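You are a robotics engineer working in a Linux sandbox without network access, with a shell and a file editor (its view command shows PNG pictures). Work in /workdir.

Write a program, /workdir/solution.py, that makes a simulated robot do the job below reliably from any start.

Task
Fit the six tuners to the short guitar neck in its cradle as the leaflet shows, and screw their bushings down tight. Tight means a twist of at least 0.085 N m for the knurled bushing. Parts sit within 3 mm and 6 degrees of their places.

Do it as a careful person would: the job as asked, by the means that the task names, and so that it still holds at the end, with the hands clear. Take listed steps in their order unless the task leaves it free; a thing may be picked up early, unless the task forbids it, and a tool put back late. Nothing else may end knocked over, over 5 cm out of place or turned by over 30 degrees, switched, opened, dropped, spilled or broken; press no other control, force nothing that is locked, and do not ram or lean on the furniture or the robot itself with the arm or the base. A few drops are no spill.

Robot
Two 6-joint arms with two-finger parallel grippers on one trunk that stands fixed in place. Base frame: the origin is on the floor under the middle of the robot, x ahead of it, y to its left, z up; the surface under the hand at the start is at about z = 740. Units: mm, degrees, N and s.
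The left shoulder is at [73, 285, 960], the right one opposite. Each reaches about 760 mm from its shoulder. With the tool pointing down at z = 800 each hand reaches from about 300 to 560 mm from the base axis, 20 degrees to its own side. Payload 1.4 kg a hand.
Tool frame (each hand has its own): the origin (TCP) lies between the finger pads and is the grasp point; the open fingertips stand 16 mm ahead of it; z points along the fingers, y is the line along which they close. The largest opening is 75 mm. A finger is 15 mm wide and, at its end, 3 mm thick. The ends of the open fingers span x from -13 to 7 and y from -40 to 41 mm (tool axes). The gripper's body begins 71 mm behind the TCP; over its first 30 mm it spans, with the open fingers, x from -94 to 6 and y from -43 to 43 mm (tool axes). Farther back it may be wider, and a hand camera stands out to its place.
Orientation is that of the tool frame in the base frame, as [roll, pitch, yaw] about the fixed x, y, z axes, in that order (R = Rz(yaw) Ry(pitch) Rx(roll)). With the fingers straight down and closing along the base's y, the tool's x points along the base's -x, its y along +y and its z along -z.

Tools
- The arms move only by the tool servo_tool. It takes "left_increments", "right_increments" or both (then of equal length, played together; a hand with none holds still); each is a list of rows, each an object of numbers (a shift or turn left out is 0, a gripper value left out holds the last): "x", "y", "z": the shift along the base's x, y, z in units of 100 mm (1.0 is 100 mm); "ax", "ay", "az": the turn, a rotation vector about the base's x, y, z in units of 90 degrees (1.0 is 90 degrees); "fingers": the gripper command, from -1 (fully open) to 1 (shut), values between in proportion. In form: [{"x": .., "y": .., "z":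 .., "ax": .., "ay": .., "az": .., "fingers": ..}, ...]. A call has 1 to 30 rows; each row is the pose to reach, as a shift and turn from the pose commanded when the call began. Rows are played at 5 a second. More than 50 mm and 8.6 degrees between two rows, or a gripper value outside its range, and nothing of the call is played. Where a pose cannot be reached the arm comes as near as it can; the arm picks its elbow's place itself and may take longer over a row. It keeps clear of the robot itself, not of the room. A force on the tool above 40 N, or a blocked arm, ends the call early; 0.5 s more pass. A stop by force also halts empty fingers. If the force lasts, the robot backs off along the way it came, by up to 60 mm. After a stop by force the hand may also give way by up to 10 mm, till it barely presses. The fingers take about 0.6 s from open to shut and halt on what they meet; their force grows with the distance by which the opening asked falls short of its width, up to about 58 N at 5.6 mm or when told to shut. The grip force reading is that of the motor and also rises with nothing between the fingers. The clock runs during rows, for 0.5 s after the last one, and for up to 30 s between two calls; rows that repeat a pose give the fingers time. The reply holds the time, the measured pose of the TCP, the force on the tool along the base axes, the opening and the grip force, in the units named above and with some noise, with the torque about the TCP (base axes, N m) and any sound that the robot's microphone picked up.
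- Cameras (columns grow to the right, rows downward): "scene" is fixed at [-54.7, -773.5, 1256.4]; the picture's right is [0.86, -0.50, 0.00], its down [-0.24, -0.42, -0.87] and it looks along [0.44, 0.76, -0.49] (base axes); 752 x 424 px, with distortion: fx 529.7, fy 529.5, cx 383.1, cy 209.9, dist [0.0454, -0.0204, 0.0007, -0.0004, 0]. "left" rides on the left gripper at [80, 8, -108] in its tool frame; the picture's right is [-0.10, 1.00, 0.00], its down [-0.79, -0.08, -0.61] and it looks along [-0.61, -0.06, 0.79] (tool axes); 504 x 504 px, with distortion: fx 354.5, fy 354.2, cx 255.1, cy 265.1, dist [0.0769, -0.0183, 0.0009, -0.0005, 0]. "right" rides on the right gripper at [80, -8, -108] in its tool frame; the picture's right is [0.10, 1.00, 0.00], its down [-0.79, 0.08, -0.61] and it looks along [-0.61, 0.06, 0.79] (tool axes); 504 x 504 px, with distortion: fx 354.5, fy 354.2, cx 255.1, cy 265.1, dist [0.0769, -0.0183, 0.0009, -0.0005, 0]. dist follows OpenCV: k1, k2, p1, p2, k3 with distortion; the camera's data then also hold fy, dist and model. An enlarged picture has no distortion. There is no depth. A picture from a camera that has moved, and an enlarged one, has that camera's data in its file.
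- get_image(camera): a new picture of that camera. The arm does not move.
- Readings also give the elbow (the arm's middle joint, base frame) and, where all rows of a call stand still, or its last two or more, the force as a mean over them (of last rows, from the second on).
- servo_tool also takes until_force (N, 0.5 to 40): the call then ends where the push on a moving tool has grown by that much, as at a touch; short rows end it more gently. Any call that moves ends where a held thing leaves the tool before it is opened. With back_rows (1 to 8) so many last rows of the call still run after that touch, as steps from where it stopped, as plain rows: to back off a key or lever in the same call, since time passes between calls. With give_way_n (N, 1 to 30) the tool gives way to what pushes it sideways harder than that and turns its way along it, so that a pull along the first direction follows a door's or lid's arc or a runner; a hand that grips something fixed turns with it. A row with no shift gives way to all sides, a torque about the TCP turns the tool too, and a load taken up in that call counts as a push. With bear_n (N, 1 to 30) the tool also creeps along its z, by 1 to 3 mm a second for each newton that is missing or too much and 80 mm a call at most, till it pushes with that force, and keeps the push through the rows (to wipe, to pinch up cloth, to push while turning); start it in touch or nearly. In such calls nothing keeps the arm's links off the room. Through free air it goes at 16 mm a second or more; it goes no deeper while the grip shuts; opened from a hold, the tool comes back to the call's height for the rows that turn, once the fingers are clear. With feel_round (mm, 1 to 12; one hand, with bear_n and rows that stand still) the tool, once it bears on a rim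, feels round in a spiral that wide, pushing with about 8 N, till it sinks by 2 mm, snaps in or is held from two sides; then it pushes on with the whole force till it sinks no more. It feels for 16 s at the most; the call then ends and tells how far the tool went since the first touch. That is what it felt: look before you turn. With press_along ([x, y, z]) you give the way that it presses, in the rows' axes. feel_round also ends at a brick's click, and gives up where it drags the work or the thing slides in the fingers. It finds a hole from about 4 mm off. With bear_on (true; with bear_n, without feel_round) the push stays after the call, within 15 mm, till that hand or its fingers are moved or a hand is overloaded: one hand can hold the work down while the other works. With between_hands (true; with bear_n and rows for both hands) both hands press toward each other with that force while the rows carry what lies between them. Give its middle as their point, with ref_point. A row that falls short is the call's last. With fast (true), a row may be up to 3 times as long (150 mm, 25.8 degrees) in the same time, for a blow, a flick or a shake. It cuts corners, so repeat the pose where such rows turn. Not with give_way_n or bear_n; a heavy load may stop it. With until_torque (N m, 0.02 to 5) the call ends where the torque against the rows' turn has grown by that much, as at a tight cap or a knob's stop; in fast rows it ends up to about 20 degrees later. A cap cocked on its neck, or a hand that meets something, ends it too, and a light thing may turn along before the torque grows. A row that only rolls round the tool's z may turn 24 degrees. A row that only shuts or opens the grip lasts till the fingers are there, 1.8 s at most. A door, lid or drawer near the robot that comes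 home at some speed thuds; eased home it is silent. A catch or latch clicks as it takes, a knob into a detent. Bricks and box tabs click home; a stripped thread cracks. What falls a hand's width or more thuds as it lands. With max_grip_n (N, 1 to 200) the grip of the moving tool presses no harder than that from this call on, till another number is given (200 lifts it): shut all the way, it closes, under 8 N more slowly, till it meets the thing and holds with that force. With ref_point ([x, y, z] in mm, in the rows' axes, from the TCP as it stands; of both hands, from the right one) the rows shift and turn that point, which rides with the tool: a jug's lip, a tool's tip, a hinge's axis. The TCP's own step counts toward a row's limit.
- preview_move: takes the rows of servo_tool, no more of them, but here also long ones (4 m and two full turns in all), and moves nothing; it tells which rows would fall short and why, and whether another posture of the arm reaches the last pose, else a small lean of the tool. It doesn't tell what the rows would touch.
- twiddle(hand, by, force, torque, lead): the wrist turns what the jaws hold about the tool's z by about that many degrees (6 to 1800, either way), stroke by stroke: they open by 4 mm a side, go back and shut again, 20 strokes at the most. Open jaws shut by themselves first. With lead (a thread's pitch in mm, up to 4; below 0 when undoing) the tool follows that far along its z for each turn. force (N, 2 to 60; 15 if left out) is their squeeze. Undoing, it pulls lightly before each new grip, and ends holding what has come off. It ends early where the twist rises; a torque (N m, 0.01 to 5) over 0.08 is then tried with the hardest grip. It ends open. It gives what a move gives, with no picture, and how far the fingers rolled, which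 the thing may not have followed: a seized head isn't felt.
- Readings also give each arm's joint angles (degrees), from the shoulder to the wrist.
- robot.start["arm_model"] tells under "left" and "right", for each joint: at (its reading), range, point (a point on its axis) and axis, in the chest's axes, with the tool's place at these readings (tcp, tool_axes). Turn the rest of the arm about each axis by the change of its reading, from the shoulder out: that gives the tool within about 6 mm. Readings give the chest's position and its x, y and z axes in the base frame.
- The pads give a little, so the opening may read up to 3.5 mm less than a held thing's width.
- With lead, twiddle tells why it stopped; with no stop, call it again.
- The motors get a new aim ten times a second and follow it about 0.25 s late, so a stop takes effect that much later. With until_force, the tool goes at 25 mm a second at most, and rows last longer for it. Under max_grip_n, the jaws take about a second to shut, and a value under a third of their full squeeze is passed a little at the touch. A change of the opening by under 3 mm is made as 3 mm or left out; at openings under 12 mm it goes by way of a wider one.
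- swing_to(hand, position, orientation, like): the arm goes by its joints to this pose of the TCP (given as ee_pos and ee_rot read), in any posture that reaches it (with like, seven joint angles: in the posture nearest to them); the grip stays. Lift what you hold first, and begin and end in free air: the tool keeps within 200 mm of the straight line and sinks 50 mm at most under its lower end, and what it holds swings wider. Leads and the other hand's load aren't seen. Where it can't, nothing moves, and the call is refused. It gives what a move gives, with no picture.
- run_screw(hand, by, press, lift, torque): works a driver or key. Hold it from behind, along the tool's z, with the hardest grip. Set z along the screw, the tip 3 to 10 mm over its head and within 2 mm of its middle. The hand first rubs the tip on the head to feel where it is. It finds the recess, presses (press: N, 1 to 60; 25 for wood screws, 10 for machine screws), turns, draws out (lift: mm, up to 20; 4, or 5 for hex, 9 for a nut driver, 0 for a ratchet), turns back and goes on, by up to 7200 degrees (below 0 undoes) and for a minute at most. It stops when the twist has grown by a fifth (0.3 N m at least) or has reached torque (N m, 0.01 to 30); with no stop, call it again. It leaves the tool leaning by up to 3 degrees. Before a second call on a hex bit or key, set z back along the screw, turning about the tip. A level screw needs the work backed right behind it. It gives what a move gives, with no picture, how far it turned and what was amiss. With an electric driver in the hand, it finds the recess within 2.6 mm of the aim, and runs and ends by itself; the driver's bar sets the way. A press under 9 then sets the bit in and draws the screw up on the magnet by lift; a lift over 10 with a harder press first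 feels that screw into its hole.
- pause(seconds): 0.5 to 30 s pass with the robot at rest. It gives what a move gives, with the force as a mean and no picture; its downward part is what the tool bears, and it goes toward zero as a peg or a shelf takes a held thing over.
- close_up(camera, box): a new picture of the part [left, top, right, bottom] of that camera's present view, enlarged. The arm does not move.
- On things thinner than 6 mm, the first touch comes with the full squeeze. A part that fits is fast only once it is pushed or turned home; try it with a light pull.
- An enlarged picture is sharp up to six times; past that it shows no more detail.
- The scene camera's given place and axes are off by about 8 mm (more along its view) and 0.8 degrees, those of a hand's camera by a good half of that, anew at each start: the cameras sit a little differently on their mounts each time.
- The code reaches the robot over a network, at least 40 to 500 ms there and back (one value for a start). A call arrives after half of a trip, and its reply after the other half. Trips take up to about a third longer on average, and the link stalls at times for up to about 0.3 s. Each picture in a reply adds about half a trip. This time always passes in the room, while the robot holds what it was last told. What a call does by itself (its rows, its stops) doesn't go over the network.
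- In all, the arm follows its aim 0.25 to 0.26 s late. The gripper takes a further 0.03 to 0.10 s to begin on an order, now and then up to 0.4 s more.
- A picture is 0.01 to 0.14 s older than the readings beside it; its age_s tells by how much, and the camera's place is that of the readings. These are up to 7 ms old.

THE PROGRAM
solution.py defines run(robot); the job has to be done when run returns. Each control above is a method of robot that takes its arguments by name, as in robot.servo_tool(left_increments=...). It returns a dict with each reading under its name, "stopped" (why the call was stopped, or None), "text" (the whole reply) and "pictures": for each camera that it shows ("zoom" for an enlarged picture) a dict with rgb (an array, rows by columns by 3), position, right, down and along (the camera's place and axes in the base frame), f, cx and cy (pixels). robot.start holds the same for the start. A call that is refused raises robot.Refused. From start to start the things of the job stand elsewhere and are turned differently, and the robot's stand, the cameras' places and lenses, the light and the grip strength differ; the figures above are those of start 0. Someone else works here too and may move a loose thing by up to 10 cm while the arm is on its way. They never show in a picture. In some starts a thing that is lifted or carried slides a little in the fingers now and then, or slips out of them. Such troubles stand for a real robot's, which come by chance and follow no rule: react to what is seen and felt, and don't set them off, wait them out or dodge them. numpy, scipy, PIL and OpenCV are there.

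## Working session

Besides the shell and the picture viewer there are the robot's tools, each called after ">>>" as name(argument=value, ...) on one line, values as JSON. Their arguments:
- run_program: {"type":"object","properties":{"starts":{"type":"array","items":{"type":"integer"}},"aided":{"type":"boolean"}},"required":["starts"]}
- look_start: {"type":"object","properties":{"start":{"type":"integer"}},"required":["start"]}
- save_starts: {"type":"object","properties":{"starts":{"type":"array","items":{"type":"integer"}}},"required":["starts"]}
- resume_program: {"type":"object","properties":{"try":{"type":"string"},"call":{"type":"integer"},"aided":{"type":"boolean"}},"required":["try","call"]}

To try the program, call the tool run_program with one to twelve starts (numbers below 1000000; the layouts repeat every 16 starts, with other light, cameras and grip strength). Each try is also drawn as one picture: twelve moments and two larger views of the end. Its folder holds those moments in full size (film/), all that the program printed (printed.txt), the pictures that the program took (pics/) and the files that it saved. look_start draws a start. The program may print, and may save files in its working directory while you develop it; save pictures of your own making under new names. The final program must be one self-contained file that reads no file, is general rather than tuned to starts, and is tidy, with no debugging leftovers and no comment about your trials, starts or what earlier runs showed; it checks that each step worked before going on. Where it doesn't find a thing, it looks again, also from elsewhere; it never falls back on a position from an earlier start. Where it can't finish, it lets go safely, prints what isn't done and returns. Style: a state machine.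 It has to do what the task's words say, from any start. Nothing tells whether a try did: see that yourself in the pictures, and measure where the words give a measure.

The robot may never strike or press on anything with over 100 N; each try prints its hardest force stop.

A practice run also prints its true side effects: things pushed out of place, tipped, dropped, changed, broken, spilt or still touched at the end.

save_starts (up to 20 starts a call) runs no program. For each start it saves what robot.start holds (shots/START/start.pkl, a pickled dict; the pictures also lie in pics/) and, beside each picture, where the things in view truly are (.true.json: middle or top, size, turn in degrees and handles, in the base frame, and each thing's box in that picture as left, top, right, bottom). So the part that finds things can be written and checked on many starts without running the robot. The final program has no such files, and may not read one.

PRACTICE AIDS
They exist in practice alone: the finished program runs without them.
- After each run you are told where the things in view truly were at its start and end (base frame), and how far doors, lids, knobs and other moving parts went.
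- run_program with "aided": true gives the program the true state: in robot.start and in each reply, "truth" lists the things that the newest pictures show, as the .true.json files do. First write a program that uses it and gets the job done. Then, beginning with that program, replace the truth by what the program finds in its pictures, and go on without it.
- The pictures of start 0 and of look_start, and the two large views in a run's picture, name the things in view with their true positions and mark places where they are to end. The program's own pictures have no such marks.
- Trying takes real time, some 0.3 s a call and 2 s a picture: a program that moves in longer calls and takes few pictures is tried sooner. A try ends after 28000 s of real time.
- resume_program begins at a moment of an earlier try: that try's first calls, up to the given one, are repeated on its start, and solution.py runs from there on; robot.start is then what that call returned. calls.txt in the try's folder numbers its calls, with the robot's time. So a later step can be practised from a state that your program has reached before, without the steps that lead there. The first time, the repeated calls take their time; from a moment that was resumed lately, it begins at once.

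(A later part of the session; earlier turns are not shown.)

```bash
cd /workdir; cat src/8_planning.py
```

```text
# ---------------------------------------------------------------- choosing grasps

HOVER, LAST_LOOK = 55, 18
RELAY = 7
STROKE_STEP = 5

Choice = namedtuple("Choice", "cost thing arm grip tool")


def backed(tools, distance, slant=2):
    """Tool poses drawn back the way they come: up, along the fingers and off the trunk, between the fingers' flats."""
    off_trunk = np.multiply.outer(np.clip((215 - tools[..., 0, 3]) / 50, 0, 0.9), X)
    closing, way = tools[..., :3, 1], unit(Z - slant * tools[..., :3, 2])
    way = np.where(off_trunk > 0, np.maximum(way, off_trunk), way)
    return shifted(tools, distance * unit(way - closing * (closing * way).sum(-1, keepdims=True)))


def reachable(arm, tools):
    """Whether the fingers point down well enough and the joints stay within their ranges."""
    good = (tools[..., 2, 2] < -0.45) & (np.abs(tools[..., 2, 1]) < 0.6)
    if good.any():
        q = inverse(arm.side, tools[good])
        good[good] = ((q > JOINT_LOW) & (q < JOINT_HIGH)).all(-1)
    return good


def reach_cost(arm, tools):
    """What it costs to bring the joints to each tool pose; infinite where they can't get there."""
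    margin = np.minimum(arm.margin(tools), arm.margin(raised(tools, HOVER)))
    elbow = arm.joints(tools)[:, 2]
    return np.where(margin > 1, np.maximum(8 - margin, 0) / 4 + np.maximum(55 - elbow, 0) / 10, np.inf)


def room_cost(arm, tools, grip_, relief, thinning=1):
    """What it costs to have the hand this close to other things; infinite where it would touch them."""
    body = hand_skin(grip_.width + 1, grip_.opening)[::thinning]
    least, ample = [arm.room(relief, tools, body, margin) for margin in (2, 5)]
    for height in (20, HOVER):
        least = np.minimum(least, arm.room(relief, backed(tools, height), body[::3], 2))
    return np.where(least > 1.5, np.clip(3 - ample, 0, 6) / 2, np.inf)


def effort(arm, tools, grip_, relief):
    """The cost of each tool pose, from a rough outline of the hand."""
    cost, good = np.full(tools.shape[:-2], np.inf), reachable(arm, tools)
    if good.any():
        cost[good] = reach_cost(arm, tools[good]) + room_cost(arm, tools[good], grip_, relief, 11)
    return cost


def cheapest(arm, tools, costs, grip_, relief, watched=None, bound=np.inf):
    """The cost and index of the best of many tool poses, over which the camera sees a watched point.

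    The cost is infinite if none of them costs less than the bound."""
    shape, tools, costs = costs.shape, tools.reshape(-1, 4, 4), costs.ravel()
    order = np.argsort(costs)[:(costs < bound).sum()]
    order, best = order[reachable(arm, tools[order])], (np.inf, 0)
    for batch in np.split(order, range(150, len(order), 150)):
        batch = batch[costs[batch] < bound]
        if len(batch) == 0:
            break
        total = costs[batch] + reach_cost(arm, tools[batch]) + arm.journey(tools[batch]) / 4
        if watched is not None:
            for height, surcharge in ((HOVER, np.inf), (LAST_LOOK, 2)):
                cameras = backed(tools[batch], height) @ arm.mount()
                askew = angle(watched - cameras[:, :3, 3], cameras[:, :3, 2]) > 30
                total[askew | relief.hides(watched, cameras[:, :3, 3], 5)] += surcharge
        hopeful = total + room_cost(arm, tools[batch], grip_, relief, 11) < bound
        if hopeful.any():
            total = total[hopeful] + room_cost(arm, tools[batch[hopeful]], grip_, relief)
            if total.min() < bound:
                bound, best = total.min(), (total.min(), batch[hopeful][total.argmin()])
    return best[0], np.unravel_index(best[1], shape)


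def clearings(scene, arms, count=5):
    """Free places on the table, spread out, at which a part can be laid down."""
    relief = scene.relief()
    room = cv2.distanceTransform(np.uint8(relief.widened(0) < TABLE + 1), cv2.DIST_L2, 5)
    points = apply(scene.cradle.pose, grid((400, 400), 10) + (TABLE - BLOCK_TOP) * Z)
    room = room[tuple(relief.cells(points).T)]
    distance = np.min([np.abs(length((points - ARM_BASE[arm.side])[:, :2]) - 400) for arm in arms], 0)
    merit = np.minimum(room, 110) - np.maximum(distance - 60, 0) / 2
    merit[(room < 45) | (points[:, 0] < max(scene.cradle.position[0] - 120, 260))] = -np.inf
    chosen = []
    while len(chosen) < count and merit.max() > -np.inf:
        chosen.append(points[merit.argmax()])
        merit[length(points - chosen[-1]) < 110] = -np.inf
    return np.reshape(chosen, (-1, 3))


class Route:
    """The cheapest ways to get a part to one of its goals, laying it down and taking it anew where need be."""

    def __init__(self, kind, goals, scene, arms, relays):
        self.kind, self.goals, self.scene = kind, goals, scene
        self.options = [(arm, grip_) for arm in arms for grip_ in kind.grips]
        relief = scene.relief(*scene.fitted(TUNERS).values()) if kind is BUSHINGS else scene.relief()
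        direct = [self.fitting(arm, grip_, relief) for arm, grip_ in self.options]
        self.onward, self.stages, self.values = direct, np.zeros((0, 4, 4)), np.zeros(0)
        if relays:
            self.add_stages(clearings(scene, arms), direct, relief)

    def fitting(self, arm, grip_, relief):
        costs = np.full(len(grip_.tools), np.inf)
        tools = grip_.tools[grip_.fitting]
        if len(tools):
            lean = angle(tools[:, :3, 2], -Z)
            costs[grip_.fitting] = 1.5 * effort(arm, self.goals[:, None] @ tools, grip_, relief).min(0) + lean / 15
        return costs

    def add_stages(self, places, direct, relief):
        rest, tip, surcharge = np.transpose(self.kind.laydowns)
        rotations = (about(Z, np.arange(0, 360, 30)) @ about(Y, rest + tip)[:, None]).reshape(-1, 3, 3)
        points = places[:, None] * [1, 1, 0] + np.outer(resting(self.kind, rotations, TABLE), Z)
        points = points + rotations @ (self.kind.anchor - self.kind.shape.corners.mean(0)) * [1, 1, 0]
        stages = anchored(self.kind, points, rotations).reshape(len(places), len(rest), -1, 4, 4)
        costs = [effort(arm, stages[..., None, :, :] @ grip_.tools, grip_, relief) for arm, grip_ in self.options]
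        settled = [np.flatnonzero((rest == way) & (tip == 0))[0] for way in rest]
        for _ in range(3):
            values = np.min([(cost + grip_.costs + onward).min(-1)
                             for cost, (_, grip_), onward in zip(costs, self.options, self.onward)], 0)
            values = values[:, settled] + surcharge[:, None] + RELAY
            self.onward = [np.minimum(ending, (cost + values[..., None]).min((0, 1, 2), initial=np.inf))
                           for cost, ending in zip(costs, direct)]
        self.stages, self.values = stages.reshape(-1, 4, 4), values.ravel()

    def pick(self, part, like=None, bound=np.inf):
        """The best way to take a part, keeping to an earlier choice as far as that is still good."""
        turns, surcharge = self.kind.likenesses
        relief, choices = self.scene.relief(part), []
        sunk = np.clip(-relief.room(part.pose[None], part.shape.corners)[0], 0, 3)
        poses = anchored(self.kind, part.anchor + sunk * Z, part.pose[:3, :3] @ turns)
        for (arm, grip_), onward in zip(self.options, self.onward):
            tools = poses[:, None] @ grip_.tools
            costs = surcharge[:, None] + grip_.costs + onward + 2 * part.mishaps
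            if like is not None:
                likeness = (tools[..., :3, :3] * like.tool[:3, :3]).sum((-1, -2))
                costs = costs + 3 * ((likeness < 2.96) | (arm is not like.arm) | (grip_ is not like.grip))
            cost, index = cheapest(arm, tools, costs, grip_, relief, part.anchor, bound)
            choices.append(Choice(cost, part, arm, grip_, raised(tools[index], -sunk)))
            bound = min(bound, cost)
        return min(choices, key=lambda choice: choice.cost)

    def easiest(self, parts):
        choice = self.pick(parts[0])
        for part in parts[1:]:
            choice = min(choice, self.pick(part, bound=choice.cost), key=lambda choice: choice.cost)
        return choice

    def destination(self, hold):
        """Where to take the held part: the index of a goal or None, and its pose there."""
        grasp = inv(hold.offset)
        fits = angle(grasp[2, :3], hold.grip.tools[hold.grip.fitting, 2, :3]).min(initial=90) < 7
        poses = np.vstack([self.goals, self.stages])
        costs = np.r_[np.full(len(self.goals), 0 if fits else np.inf), self.values]
        cost, (index,) = cheapest(hold.arm, poses @ grasp, costs, hold.grip, self.scene.relief(hold.thing))
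        if cost == np.inf:
            raise Trouble(f"the {self.kind.name} can't be brought on as it lies in the fingers")
        return (index if index < len(self.goals) else None), poses[index]


def neck_choice(arm, scene, goal):
    """The best way to take the neck for laying it down at a goal."""
    costs = NECK_GRIP.costs + effort(arm, goal @ NECK_GRIP.tools, NECK_GRIP, scene.relief(scene.neck))
    tools = scene.neck.pose @ NECK_GRIP.tools
    cost, index = cheapest(arm, tools, costs, NECK_GRIP, scene.relief(scene.neck))
    return Choice(cost, scene.neck, arm, NECK_GRIP, tools[index])


def strokes(arms, foot, relief):
    """The arm and the tool poses, in clockwise order, for the longest screwing stroke about a point."""
    best = (-np.inf, None, None)
    for arm in arms:
        yaws = bearing(foot - ARM_BASE[arm.side]) + np.arange(130, -131, -STROKE_STEP)
        for lean in (0, 5, 10, 15, 20, 25):
            corner = pose(rotation=hand(0, lean)) @ pose([-lean / 6, 0, -TIP])
            tools = pose(foot, about(Z, yaws)) @ corner
            usable = (arm.margin(tools) > 4) & (arm.joints(tools)[:, 2] > 42)
            usable &= arm.room(relief, tools, hand_skin(14, 25), 2) > 0.5
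            runs = np.split(np.arange(len(yaws)), np.flatnonzero(np.diff(usable)) + 1)
            run = max(runs, key=lambda run: usable[run].sum())
            merit = 5 * usable[run].sum() - 2 * lean - 3 * np.maximum(60 - arm.joints(tools[run])[:, 2], 0).max()
            if usable[run].sum() > 12 and merit > best[0]:
                best = merit, arm, tools[run]
    if best[1] is None:
        raise Trouble("neither arm can turn a bushing at its post")
    return best[1:]
```

```bash
cd /workdir; cat src/9_job.py
```

```text
# ---------------------------------------------------------------- the job

class State(Enum):
    """Each state is carried out by the Job's method of the same name, which returns the next one."""
    CALIBRATE = "calibrate"
    SURVEY = "survey"
    DECIDE = "decide"
    SEARCH = "search"
    FETCH = "fetch"
    CARRY = "carry"
    SEAT_TUNER = "seat_tuner"
    LAY_NECK = "lay_neck"
    LIFT_NECK_OFF = "lift_neck_off"
    SET_BUSHING = "set_bushing"
    SCREW = "screw"
    INSPECT = "inspect"
    RECOVER = "recover"
    FINISH = "finish"


# A thing in the fingers; offset is its pose in the tool's frame.
Hold = namedtuple("Hold", "arm thing grip offset")

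FIRST_LOOKS = [pose([320, y, 980], hand(yaw, 8)) for y, yaw in ((30, -15), (180, 0), (-60, -30))]
OVERVIEW = [(60, -190), (170, -60), (170, 100), (170, 280)]
LIFT = 75
TWIST, THREAD = 0.1, 6 * 360
MOST_TROUBLES, MOST_STEPS, MOST_SEARCHES = 25, 400, 3


class Job:
    def __init__(self, robot):
        self.robot = robot
        self.arms = self.left, self.right = Arm("left", robot), Arm("right", robot)
        self.scene = Scene()
        self.out = set(self.arms)
        self.hold = self.route = self.places = self.place = self.goal = self.neck_home = None
        self.focus, self.searches, self.eyes = None, 0, []
        self.calibrated = self.neck_seated = self.inspected = False
        self.troubles = 0

    def run(self, state=State.CALIBRATE):
        for _ in range(MOST_STEPS):
            if state is State.FINISH or self.troubles > MOST_TROUBLES:
                break
            try:
                state = getattr(self, state.value)()
            except Exception as trouble:
                print(f"Trouble in {state.name}: {trouble}")
                self.troubles += 1
                state = State.RECOVER
        self.finish()

    # ---- getting about

    def obstacles(self):
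        return self.scene.relief(*([self.hold.thing] if self.hold else []))

    def park(self, arm):
        side = np.sign(ARM_BASE[arm.side][1])
        arm.travel(pose([230, 495 * side, 990], hand(45 * side)), self.obstacles())
        self.out.discard(arm)

    def go(self, arm, T, opening=None, beside=None):
        """Brings a tool to a pose, with the other arm parked unless it is to stay beside."""
        for other in self.out - {arm, beside}:
            self.park(other)
        self.out.add(arm)
        arm.travel(T, self.obstacles(), opening)

    def face(self, point, distance, unlike=()):
        """Brings one of the cameras to where it sees a point; returns its arm, or None if neither can."""
        relief = self.obstacles()
        options = [(arm.vantage(point, distance, relief, unlike), arm) for arm in self.arms]
        (cost, T), arm = min(options, key=lambda option: option[0][0] + 1.5 * (option[1] not in self.out))
        if cost < np.inf:
            self.go(arm, T, OPEN)
            return arm

    # ---- finding out what is where

    def calibrate(self):
        scene = self.scene
        for arm in self.arms:
            arm.errors[:] = 0
            arm.take_charge()
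        for T in FIRST_LOOKS:
            self.go(self.left, T, OPEN)
            found = find_cradle(self.left.look(), (15, 15, 15, 6, 6, 6))
            if found.support > 0.4:
                break
        else:
            raise Trouble("the cradle is not to be seen")
        scene.cradle = Thing(CRADLE, flat_on(found.pose, BLOCK_TOP))
        scene.bounds = Thing(UNSURVEYED, scene.cradle.pose)
        sightings = []
        for arm in self.arms:
            for count, T in enumerate(calibration_tour(arm, scene.cradle.position, self.obstacles(), 12)):
                self.go(arm, T, {1: 45, 2: 16}.get(count, OPEN))
                sightings += sight_cradle(arm, scene.cradle, count == 0) + (sight_fingers(arm) if count < 3 else [])
                misfits = calibrate(sightings, scene.cradle) if sightings else []
            if sum(misfit < 8 for misfit, seen in zip(misfits, sightings) if seen.arm is arm) < 9:
                raise Trouble(f"the {arm.side} arm's pictures of the cradle don't agree")
        self.calibrated, self.focus = True, scene.cradle.position + [60, -180, 0]
        return State.SURVEY

    def survey(self):
        scene, views = self.scene, []
        for _ in range(3):
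            unlike = [view.eye for view in views]
            for x, y in OVERVIEW:
                arm = self.face(apply(scene.cradle.pose, [x, y, TABLE - BLOCK_TOP]), 400, unlike)
                views += [arm.look()] if arm else []
            scene.find_large_things(views)
            if scene.neck and scene.board and scene.leaflet:
                break
        if scene.neck is None:
            raise Trouble("the neck is not to be seen")
        if self.neck_home is None:
            self.neck_home = scene.neck.pose
        return State.DECIDE

    def decide(self):
        scene = self.scene
        if scene.neck is None:
            return State.SURVEY
        if len(scene.fitted(TUNERS)) < len(PLACES) and scene.neck_over_block():
            return State.FINISH if scene.fitted(BUSHINGS) else State.LIFT_NECK_OFF
        if max(scene.missing(TUNERS), scene.missing(BUSHINGS)) > 0 and self.searches < MOST_SEARCHES:
            return State.SEARCH
        if len(scene.fitted(TUNERS)) < len(PLACES):
            return State.FETCH if scene.loose(TUNERS) else State.FINISH
        if not self.neck_seated:
            return State.LAY_NECK if self.inspected else State.INSPECT
        if len(scene.fitted(BUSHINGS)) < len(PLACES) and scene.loose(BUSHINGS):
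            return State.FETCH
        if not all(part.tight for part in scene.fitted(BUSHINGS).values()):
            return State.SCREW
        return State.FINISH if self.inspected else State.INSPECT

    def look_for(self, point, searches=0):
        """Starts a new search round a point."""
        self.focus, self.searches = point, searches
        self.scene.seen[:], self.scene.dismissed = False, []

    def search(self):
        point = self.scene.unseen(self.focus)
        if point is None:
            self.look_for(self.focus, self.searches + 1)
            return State.DECIDE
        unlike = [eye for eye, aim in self.eyes if length(aim - point) < 100] if self.searches else []
        arm = self.face(point, 320 - 40 * self.searches, unlike)
        if arm:
            keen = self.searches > 0 or self.troubles > 0 and length(point - self.focus) < 150
            self.eyes.append((self.scene.take_stock(arm, keen).eye, point))
        return State.DECIDE

    # ---- taking and carrying

    def fetch(self):
        scene = self.scene
        kind = BUSHINGS if self.neck_seated else TUNERS
        self.places = [place for place in range(len(PLACES)) if place not in scene.fitted(kind)]
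        goals = np.vstack([scene.goals(kind, place) for place in self.places])
        for relays in (False, True):
            self.route = Route(kind, goals, scene, self.arms, relays)
            choice = self.route.easiest(scene.loose(kind))
            if choice.cost < RELAY + 3:
                break
        if choice.cost == np.inf:
            raise Trouble(f"there is no way to take a {kind.name}")
        part = choice.thing
        for _ in range(4):
            self.go(choice.arm, backed(choice.tool, HOVER), choice.grip.opening)
            if not scene.track_large_things(scene.take_stock(choice.arm)):
                self.look_for(part.position)
                return State.SURVEY
            if part not in scene.parts or not scene.sight(part, choice.arm):
                scene.forget(part)
                self.look_for(part.position)
                return State.DECIDE
            earlier, choice = choice, self.route.pick(part, choice)
            if choice.cost > earlier.cost + RELAY:
                return State.DECIDE
            same = choice.arm is earlier.arm and choice.grip is earlier.grip
            if same and (strides(gap(earlier.tool, choice.tool)) < (12, 12)).all():
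                self.take(choice, 75)
                return State.CARRY
        raise Trouble(f"the {kind.name} looks different from every side")

    def take(self, choice, size):
        """From above a thing: goes down, looks once more, grips and lifts."""
        _, thing, arm, grip_, tool = choice
        grasp = inv(thing.pose) @ tool
        arm.line(backed(tool, LAST_LOOK), hold=2)
        self.scene.track(thing, arm.look(apply(tool, TIP * Z), size), (3, 3, 1, 1, 1, 1))
        tool = thing.pose @ grasp
        arm.line(backed(tool, 6), stride=8, hold=2)
        arm.creep(tool, gain=0.3, hold=2)
        if arm.tool()[2, 3] > tool[2, 3] + 3:
            raise Trouble("the fingers met something on their way down")
        arm.grip(0)
        if abs(arm.width - grip_.width) > 2 + grip_.width / 10:
            raise Trouble(f"the jaws closed on {arm.width:.0f} mm instead of {grip_.width}")
        offset = inv(arm.tool()) @ thing.pose
        centring = (inv(grasp) - offset)[1, 3] * Y
        self.hold = Hold(arm, thing, grip_, shifted(offset, centring / 2))
        arm.load = apply(self.hold.offset, thing.shape.corners)
        arm.line(raised(tool, 10), stride=5, hold=0)
        arm.line(raised(tool, LIFT) if thing is self.scene.neck else raised(backed(tool, HOVER, 0), 10), hold=2)

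    def study_hold(self, view, depth=0.3):
        """Measures how the part lies in the fingers; depth is how unsure its distance from the camera is."""
        arm, part, _, offset = self.hold
        part.pose = view.tool @ offset
        view = self.scene.onto(view, part)
        sight = unit(part.middle - view.eye)
        axes = np.transpose([np.cross(view.tool[:3, 1], sight), view.tool[:3, 1], sight])
        found = fit(part.shape, part.pose, [view], (2, 1, depth, 2, 5, 2), (2, 1.5, 1, 0.7, 0.5), axes=axes)
        if found.support < part.kind.proof or length(gap(part.pose, found.pose)[:3]) > 2.5:
            centre = pose(TIP * Z / 2)
            poses = view.tool @ centre @ pose(rotation=about(Y, np.arange(-42, 43, 6))) @ inv(centre) @ offset
            found = max(found, best_fit(part.shape, poses, view, 8), key=lambda found: found.support)
        if found.support < part.kind.proof - 0.15:
            raise Trouble(f"the {part.kind.name} is not to be made out in the fingers")
        part.pose = found.pose
        self.hold = self.hold._replace(offset=inv(view.tool) @ part.pose)
        arm.load = apply(self.hold.offset, part.shape.corners)

    def carry(self):
        arm, part, _, offset = self.hold
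        part.pose = arm.tool() @ offset
        self.study_hold(arm.look(part.middle, 70), 3)
        goal, T = self.route.destination(self.hold)
        self.go(arm, raised(T, HOVER if goal is None else 35) @ inv(self.hold.offset))
        if goal is not None:
            self.place, self.goal = self.places[goal * len(self.places) // len(self.route.goals)], T
            return State.SET_BUSHING if part.kind is BUSHINGS else State.SEAT_TUNER
        part.pose = arm.tool() @ self.hold.offset
        self.study_hold(arm.look(part.middle, 70))
        self.lay_down(T)
        if not self.scene.sight(part, arm):
            self.scene.forget(part)
            self.look_for(part.position)
        return State.DECIDE

    def lay_down(self, T):
        arm, tool = self.hold.arm, T @ inv(self.hold.offset)
        arm.line(raised(tool, 8), stride=12)
        arm.creep(raised(tool, -0.5), hold=2)
        self.let_go()

    def let_go(self):
        """Opens the fingers and draws them clear."""
        arm, thing, grip_, offset = self.hold
        tool = arm.tool()
        thing.pose, self.hold, arm.load = tool @ offset, None, np.zeros((0, 3))
        arm.grip(grip_.opening)
        arm.line(backed(tool, 12), stride=6, hold=0)
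        arm.line(backed(tool, 45), hold=2)

    # ---- fitting

    def enter(self, find_mouth, overtravel):
        """Brings the held part into an opening; returns its pose at the opening's mouth.

        find_mouth gives that pose from a view, and the view's size; where the part lands on the rim,
        the touch tells how far it is from the camera, and the next try goes a little to one side."""
        arm, part, _, planned = self.hold

        def aim():
            part.pose = arm.tool() @ self.hold.offset
            view = arm.look((part.middle + self.goal[:3, 3]) / 2, 125 if part.kind is TUNERS else 100)
            self.study_hold(view)
            if (strides(gap(planned, self.hold.offset)) > (5, 8)).any():
                raise Trouble(f"the {part.kind.name} has slid in the fingers")
            return find_mouth(view), view.eye

        mouth, eye = aim()
        arm.line(raised(mouth, 13) @ inv(self.hold.offset), hold=2)
        for aside in (0, 0, 0, 0.7, -0.7, 0, 1.3, -1.3, 0, 0.7, -0.7, 2, -2):
            mouth, eye = aim()
            arm.line(raised(mouth, 5) @ inv(self.hold.offset), stride=4, hold=2)
            mouth, eye = aim()
            mouth = shifted(mouth, aside * unit((mouth[:3, 3] - eye) * [1, 1, 0]))
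            arm.creep(raised(mouth, 2) @ inv(self.hold.offset))
            unloaded = arm.force[2]
            if all(self.sink(mouth, depth, unloaded) for depth in overtravel):
                return mouth
            mouth, eye = aim()
            sight = unit(part.position - eye)
            correction = np.clip((mouth[2, 3] - part.position[2]) / sight[2], -1.5, 1.5) * sight
            self.hold = self.hold._replace(offset=shifted(self.hold.offset, correction @ arm.tool()[:3, :3]))
            arm.line(raised(mouth, 13) @ inv(self.hold.offset), stride=8)
        raise Trouble(f"the {part.kind.name} won't go into its place")

    def sink(self, mouth, depth, unloaded):
        """Lowers the held part to a depth under the mouth; tells whether it went there freely."""
        arm, tool = self.hold.arm, raised(mouth, -depth) @ inv(self.hold.offset)
        arm.creep(tool, hold=2)
        return (arm.tool()[2, 3] - tool[2, 3]) / 2 + (arm.force[2] - unloaded) / 8 < 1.7

    def seat_tuner(self):
        scene, (arm, part, _, _) = self.scene, self.hold
        pocket = scene.pocket(self.place)
        mouth = self.enter(lambda view: scene.local(scene.cradle, view) @ raised(pocket, POCKET_DEPTH), [4.5])
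        depth = min(POCKET_DEPTH, apply(inv(self.hold.offset), TIP * Z)[2])
        arm.creep(shifted(mouth, -0.8 * mouth[:3, 0] - depth * Z) @ inv(self.hold.offset), gain=0)
        self.let_go()
        part.place, self.inspected = self.place, False
        if not scene.check_tuner(part, arm.look(part.middle, 130)):
            part.mishaps += 1
            self.look_for(part.position)
        return State.DECIDE

    def set_bushing(self):
        scene, (arm, part, _, _) = self.scene, self.hold
        self.enter(lambda view: pose(scene.post_top(self.place, view), self.goal[:3, :3]), [3.5, 7.5])
        self.let_go()
        part.place, self.inspected = self.place, False
        if scene.check_bushing(part, arm.look(part.middle, 100)) is None:
            self.look_for(part.position)
        return State.DECIDE

    def take_neck(self, goal, beside=None):
        scene, arm = self.scene, self.left
        for _ in range(3):
            choice = neck_choice(arm, scene, goal)
            if choice.cost == np.inf:
                raise Trouble("there is no way to take the neck")
            self.go(arm, backed(choice.tool, HOVER + 10), choice.grip.opening, beside)
            grasp = inv(scene.neck.pose) @ choice.tool
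            if not scene.track_fretboard(arm.look()):
                scene.neck = None
                raise Trouble("the neck is no longer where it was")
            if length(gap(choice.tool, scene.neck.pose @ grasp)[:3]) < 6:
                return self.take(choice._replace(tool=scene.neck.pose @ grasp), 200)
        raise Trouble("the neck keeps shifting")

    def lay_neck(self):
        """The left hand lowers the neck over the posts, led by the right hand's camera."""
        scene, arm, watcher = self.scene, self.left, self.right
        seat = scene.cradle.pose @ NECK_SEAT
        reserved = [Thing(NECK, raised(T, LIFT)) for T in (scene.neck.pose, seat)] + [Thing(NECK_HAND, seat)]
        cost, T = watcher.vantage(seat[:3, 3], 200, Relief([scene.bounds, *scene.things(scene.trunk), *reserved]))
        if cost == np.inf:
            raise Trouble("the right camera can't watch the posts")
        self.go(watcher, T, OPEN)
        seat = scene.local(scene.cradle, watcher.look(scene.cradle.position, 190)) @ seat
        self.inspected = False
        self.take_neck(seat, watcher)
        arm.line(raised(seat, 42) @ inv(self.hold.offset), stride=15, hold=3)

        def miss(height, gain):
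            scene.neck.pose = arm.tool() @ self.hold.offset
            view = watcher.look(apply(scene.neck.pose, [0, 30, 0]), 250)
            if not scene.track_neck(view):
                raise Trouble("the neck is not to be seen over the block")
            step = gap(arm.tool() @ self.hold.offset, scene.neck.pose)
            self.hold = self.hold._replace(offset=inv(arm.tool()) @ nudged(arm.tool() @ self.hold.offset, gain * step))
            return gap(scene.neck.pose, raised(seat, height))

        for _ in range(5):
            for height, tolerance in ((38, 3), (32, 1.2)):
                for count in range(6):
                    error = miss(height, 0.6 if count else 1)
                    if length(error[:2]) < tolerance and abs(error[2]) < 2 and length(error[3:]) < 0.6:
                        break
                    arm.creep(raised(seat, height) @ inv(self.hold.offset), hold=2)
            arm.creep(raised(seat, 21) @ inv(self.hold.offset), hold=2)
            if miss(21, 0)[2] > -4.5:
                break
            arm.line(raised(seat, 42) @ inv(self.hold.offset), stride=6, hold=2)
        else:
            raise Trouble("the neck won't go over the posts")
        for height in (10, 3, -1.5):
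            arm.creep(raised(seat, height) @ inv(self.hold.offset), hold=2)
            miss(height, 0)
        self.let_go()
        scene.neck.pose, self.neck_seated = seat, True
        return State.INSPECT

    def lift_neck_off(self):
        self.take_neck(self.neck_home)
        self.neck_seated = self.inspected = False
        self.left.line(raised(self.neck_home, LIFT) @ inv(self.hold.offset), stride=15)
        self.lay_down(self.neck_home)
        return State.INSPECT

    def screw(self):
        scene = self.scene
        part = min((part for part in scene.fitted(BUSHINGS).values() if not part.tight), key=lambda part: part.mishaps)
        part.mishaps, self.inspected = part.mishaps + 1, False
        foot = apply(scene.neck.pose, PLACES[part.place] + 3.5 * Z)
        arm, tools = strokes(self.arms, foot, scene.relief(part))
        middle = tools[len(tools) // 2]
        self.go(arm, raised(middle, 45), BUSHINGS.grips[0].opening)
        arm.line(raised(middle, 20), hold=2)
        if scene.check_bushing(part, arm.look(part.middle, 100)) is None:
            self.look_for(foot)
            raise Trouble("a bushing is no longer on its post")
        error = (part.position - foot) * [1, 1, 0]
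        arm.line(shifted(middle, error), stride=8)
        self.tighten(part, arm, arm.joints(shifted(tools, error)))
        arm.grip(BUSHINGS.grips[0].opening)
        arm.line(raised(arm.tool(), 12), stride=6, hold=0)
        arm.line(raised(arm.tool(), 20), hold=2)
        height = scene.check_bushing(part, arm.look(part.middle, 100))
        part.tight = height is not None and (height < 4 or part.turned > 0.85 * THREAD)
        if not part.tight:
            raise Trouble("a bushing did not come all the way down")
        return State.DECIDE

    def tighten(self, part, arm, path):
        """Turns a bushing stroke by stroke, slower toward the end, till it has twice resisted the wanted twist."""
        grip_, resisted = BUSHINGS.grips[0], False

        def reached():
            return np.abs(path[:, 5] - arm.q[5]).argmin()

        for _ in range(int(1.5 * THREAD / STROKE_STEP / len(path)) + 1):
            arm.follow([*path[reached():0:-4], path[0]], fast=True)
            arm.grip(0)
            if abs(arm.width - grip_.width) > 2.5:
                raise Trouble("the jaws missed the bushing's head")
            while (start := reached()) < len(path) - 4:
                if resisted:
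                    rest = np.linspace(path[start], path[start + 4], 11)[1:]
                    free = arm.follow(rest, free=False, until_torque=1.2 * TWIST)
                elif part.turned + STROKE_STEP * len(path) < 0.92 * THREAD:
                    free = arm.follow(path[:start:-4][::-1], free=False, until_torque=TWIST, fast=True)
                else:
                    free = arm.follow(path[start + 1:], free=False, until_torque=TWIST)
                part.turned += STROKE_STEP * (reached() - start)
                if resisted and not free:
                    return
                resisted = not free
            arm.grip(grip_.opening)
        raise Trouble("a bushing turns on and on without drawing tight")

    # ---- checking and clearing up

    def inspect(self):
        """Looks over cradle, neck and fitted parts, and believes only what it sees."""
        scene, eyes = self.scene, []
        for distance, size in ((210, 220), (260, 300), (330, 500)):
            arm = self.face(scene.cradle.position + 20 * Z, distance, eyes)
            if arm:
                view = arm.look(scene.cradle.position + 15 * Z, size)
                eyes.append(view.eye)
                if scene.track_cradle(view):
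                    break
        else:
            scene.neck = None
            raise Trouble("the cradle or the neck on it is not to be made out")
        bushings, laid = scene.fitted(BUSHINGS), self.neck_seated
        self.neck_seated = scene.neck_is_seated()
        if laid and not self.neck_seated:
            raise Trouble("the neck does not lie in its seat")
        for place, tuner in scene.fitted(TUNERS).items():
            if not bushings and not scene.check_tuner(tuner, view):
                self.look_for(tuner.position)
        for bushing in bushings.values():
            if not bushing.tight and scene.check_bushing(bushing, view) is None:
                self.look_for(bushing.position)
        self.inspected = True
        return State.DECIDE

    def recover(self):
        """Gives a part that is still held a second chance; else empties the hands and takes a fresh look."""
        if self.holding() and isinstance(self.hold.thing, Part) and self.hold.thing.mishaps < 2:
            self.hold.thing.mishaps += 1
            self.rise(self.hold.arm)
            return State.CARRY
        self.empty_hands()
        if not self.calibrated:
            return State.CALIBRATE
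        return State.INSPECT if self.scene.neck else State.SURVEY

    def holding(self):
        return self.hold is not None and self.hold.arm.width > 0.6 * self.hold.grip.width

    def rise(self, arm):
        tool = arm.tool()
        tools = [backed(tool, height, 0) for height in np.arange(5, np.clip(BLOCK_TOP + 100 - tool[2, 3], 0, 70), 5)]
        arm.line(([tool] + [T for T in tools if arm.margin(T) > -2])[-1], stride=8, hold=2)

    def empty_hands(self):
        if self.hold:
            arm, thing = self.hold.arm, self.hold.thing
            try:
                if self.holding():
                    self.put_away()
            except Trouble as trouble:
                print(f"Letting go where the hand is: {trouble}")
                self.set_down()
            self.hold, arm.load = None, np.zeros((0, 3))
            self.scene.forget(thing)
            self.look_for(arm.tool()[:3, 3])
        for arm in self.out:
            if arm.width < 50:
                arm.grip(arm.width + 12)
            self.rise(arm)

    def put_away(self):
        """Lays what is held on a free part of the table."""
        arm, thing, grip_, offset = self.hold
        self.rise(arm)
        if thing is self.scene.neck:
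            arm.line(raised(self.neck_home, LIFT + 10) @ inv(offset), stride=15)
            return self.lay_down(self.neck_home)
        rotation = arm.tool()[:3, :3]
        height = 1.5 - (arm.body() @ rotation[2]).min()
        tools = pose(clearings(self.scene, [arm])[:, None] + height * Z, about(Z, np.arange(0, 360, 15)) @ rotation)
        cost, index = cheapest(arm, raised(tools, 3), np.zeros(tools.shape[:2]), grip_, self.obstacles())
        if cost == np.inf:
            raise Trouble("there is no free place within reach")
        self.go(arm, raised(tools[index], HOVER))
        self.lay_down(tools[index] @ offset)

    def set_down(self):
        """Lowers the hand till it touches, and opens it."""
        arm, tool = self.hold.arm, self.hold.arm.tool()
        try:
            arm.line(raised(tool, TABLE - apply(tool, arm.body())[:, 2].min()), stride=5, until_force=7)
        except Trouble as trouble:
            print(f"Touched down: {trouble}")
        self.let_go()

    def finish(self):
        try:
            self.empty_hands()
            for arm in list(self.out):
                self.park(arm)
        except (Trouble, self.robot.Refused) as trouble:
            print(f"The hands could not be parked: {trouble}")
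        bushings = self.scene.fitted(BUSHINGS).values()
        left_over = {"tuners not in their pockets": len(PLACES) - len(self.scene.fitted(TUNERS)),
                     "neck not in its seat": int(not self.neck_seated),
                     "bushings not screwed tight": len(PLACES) - sum(part.tight for part in bushings)}
        undone = [f"{count} {what}" for what, count in left_over.items() if count]
        print("Not done: " + ", ".join(undone) if undone else "All six tuners are fitted and their bushings are tight.")


def run(robot):
    Job(robot).run()
```

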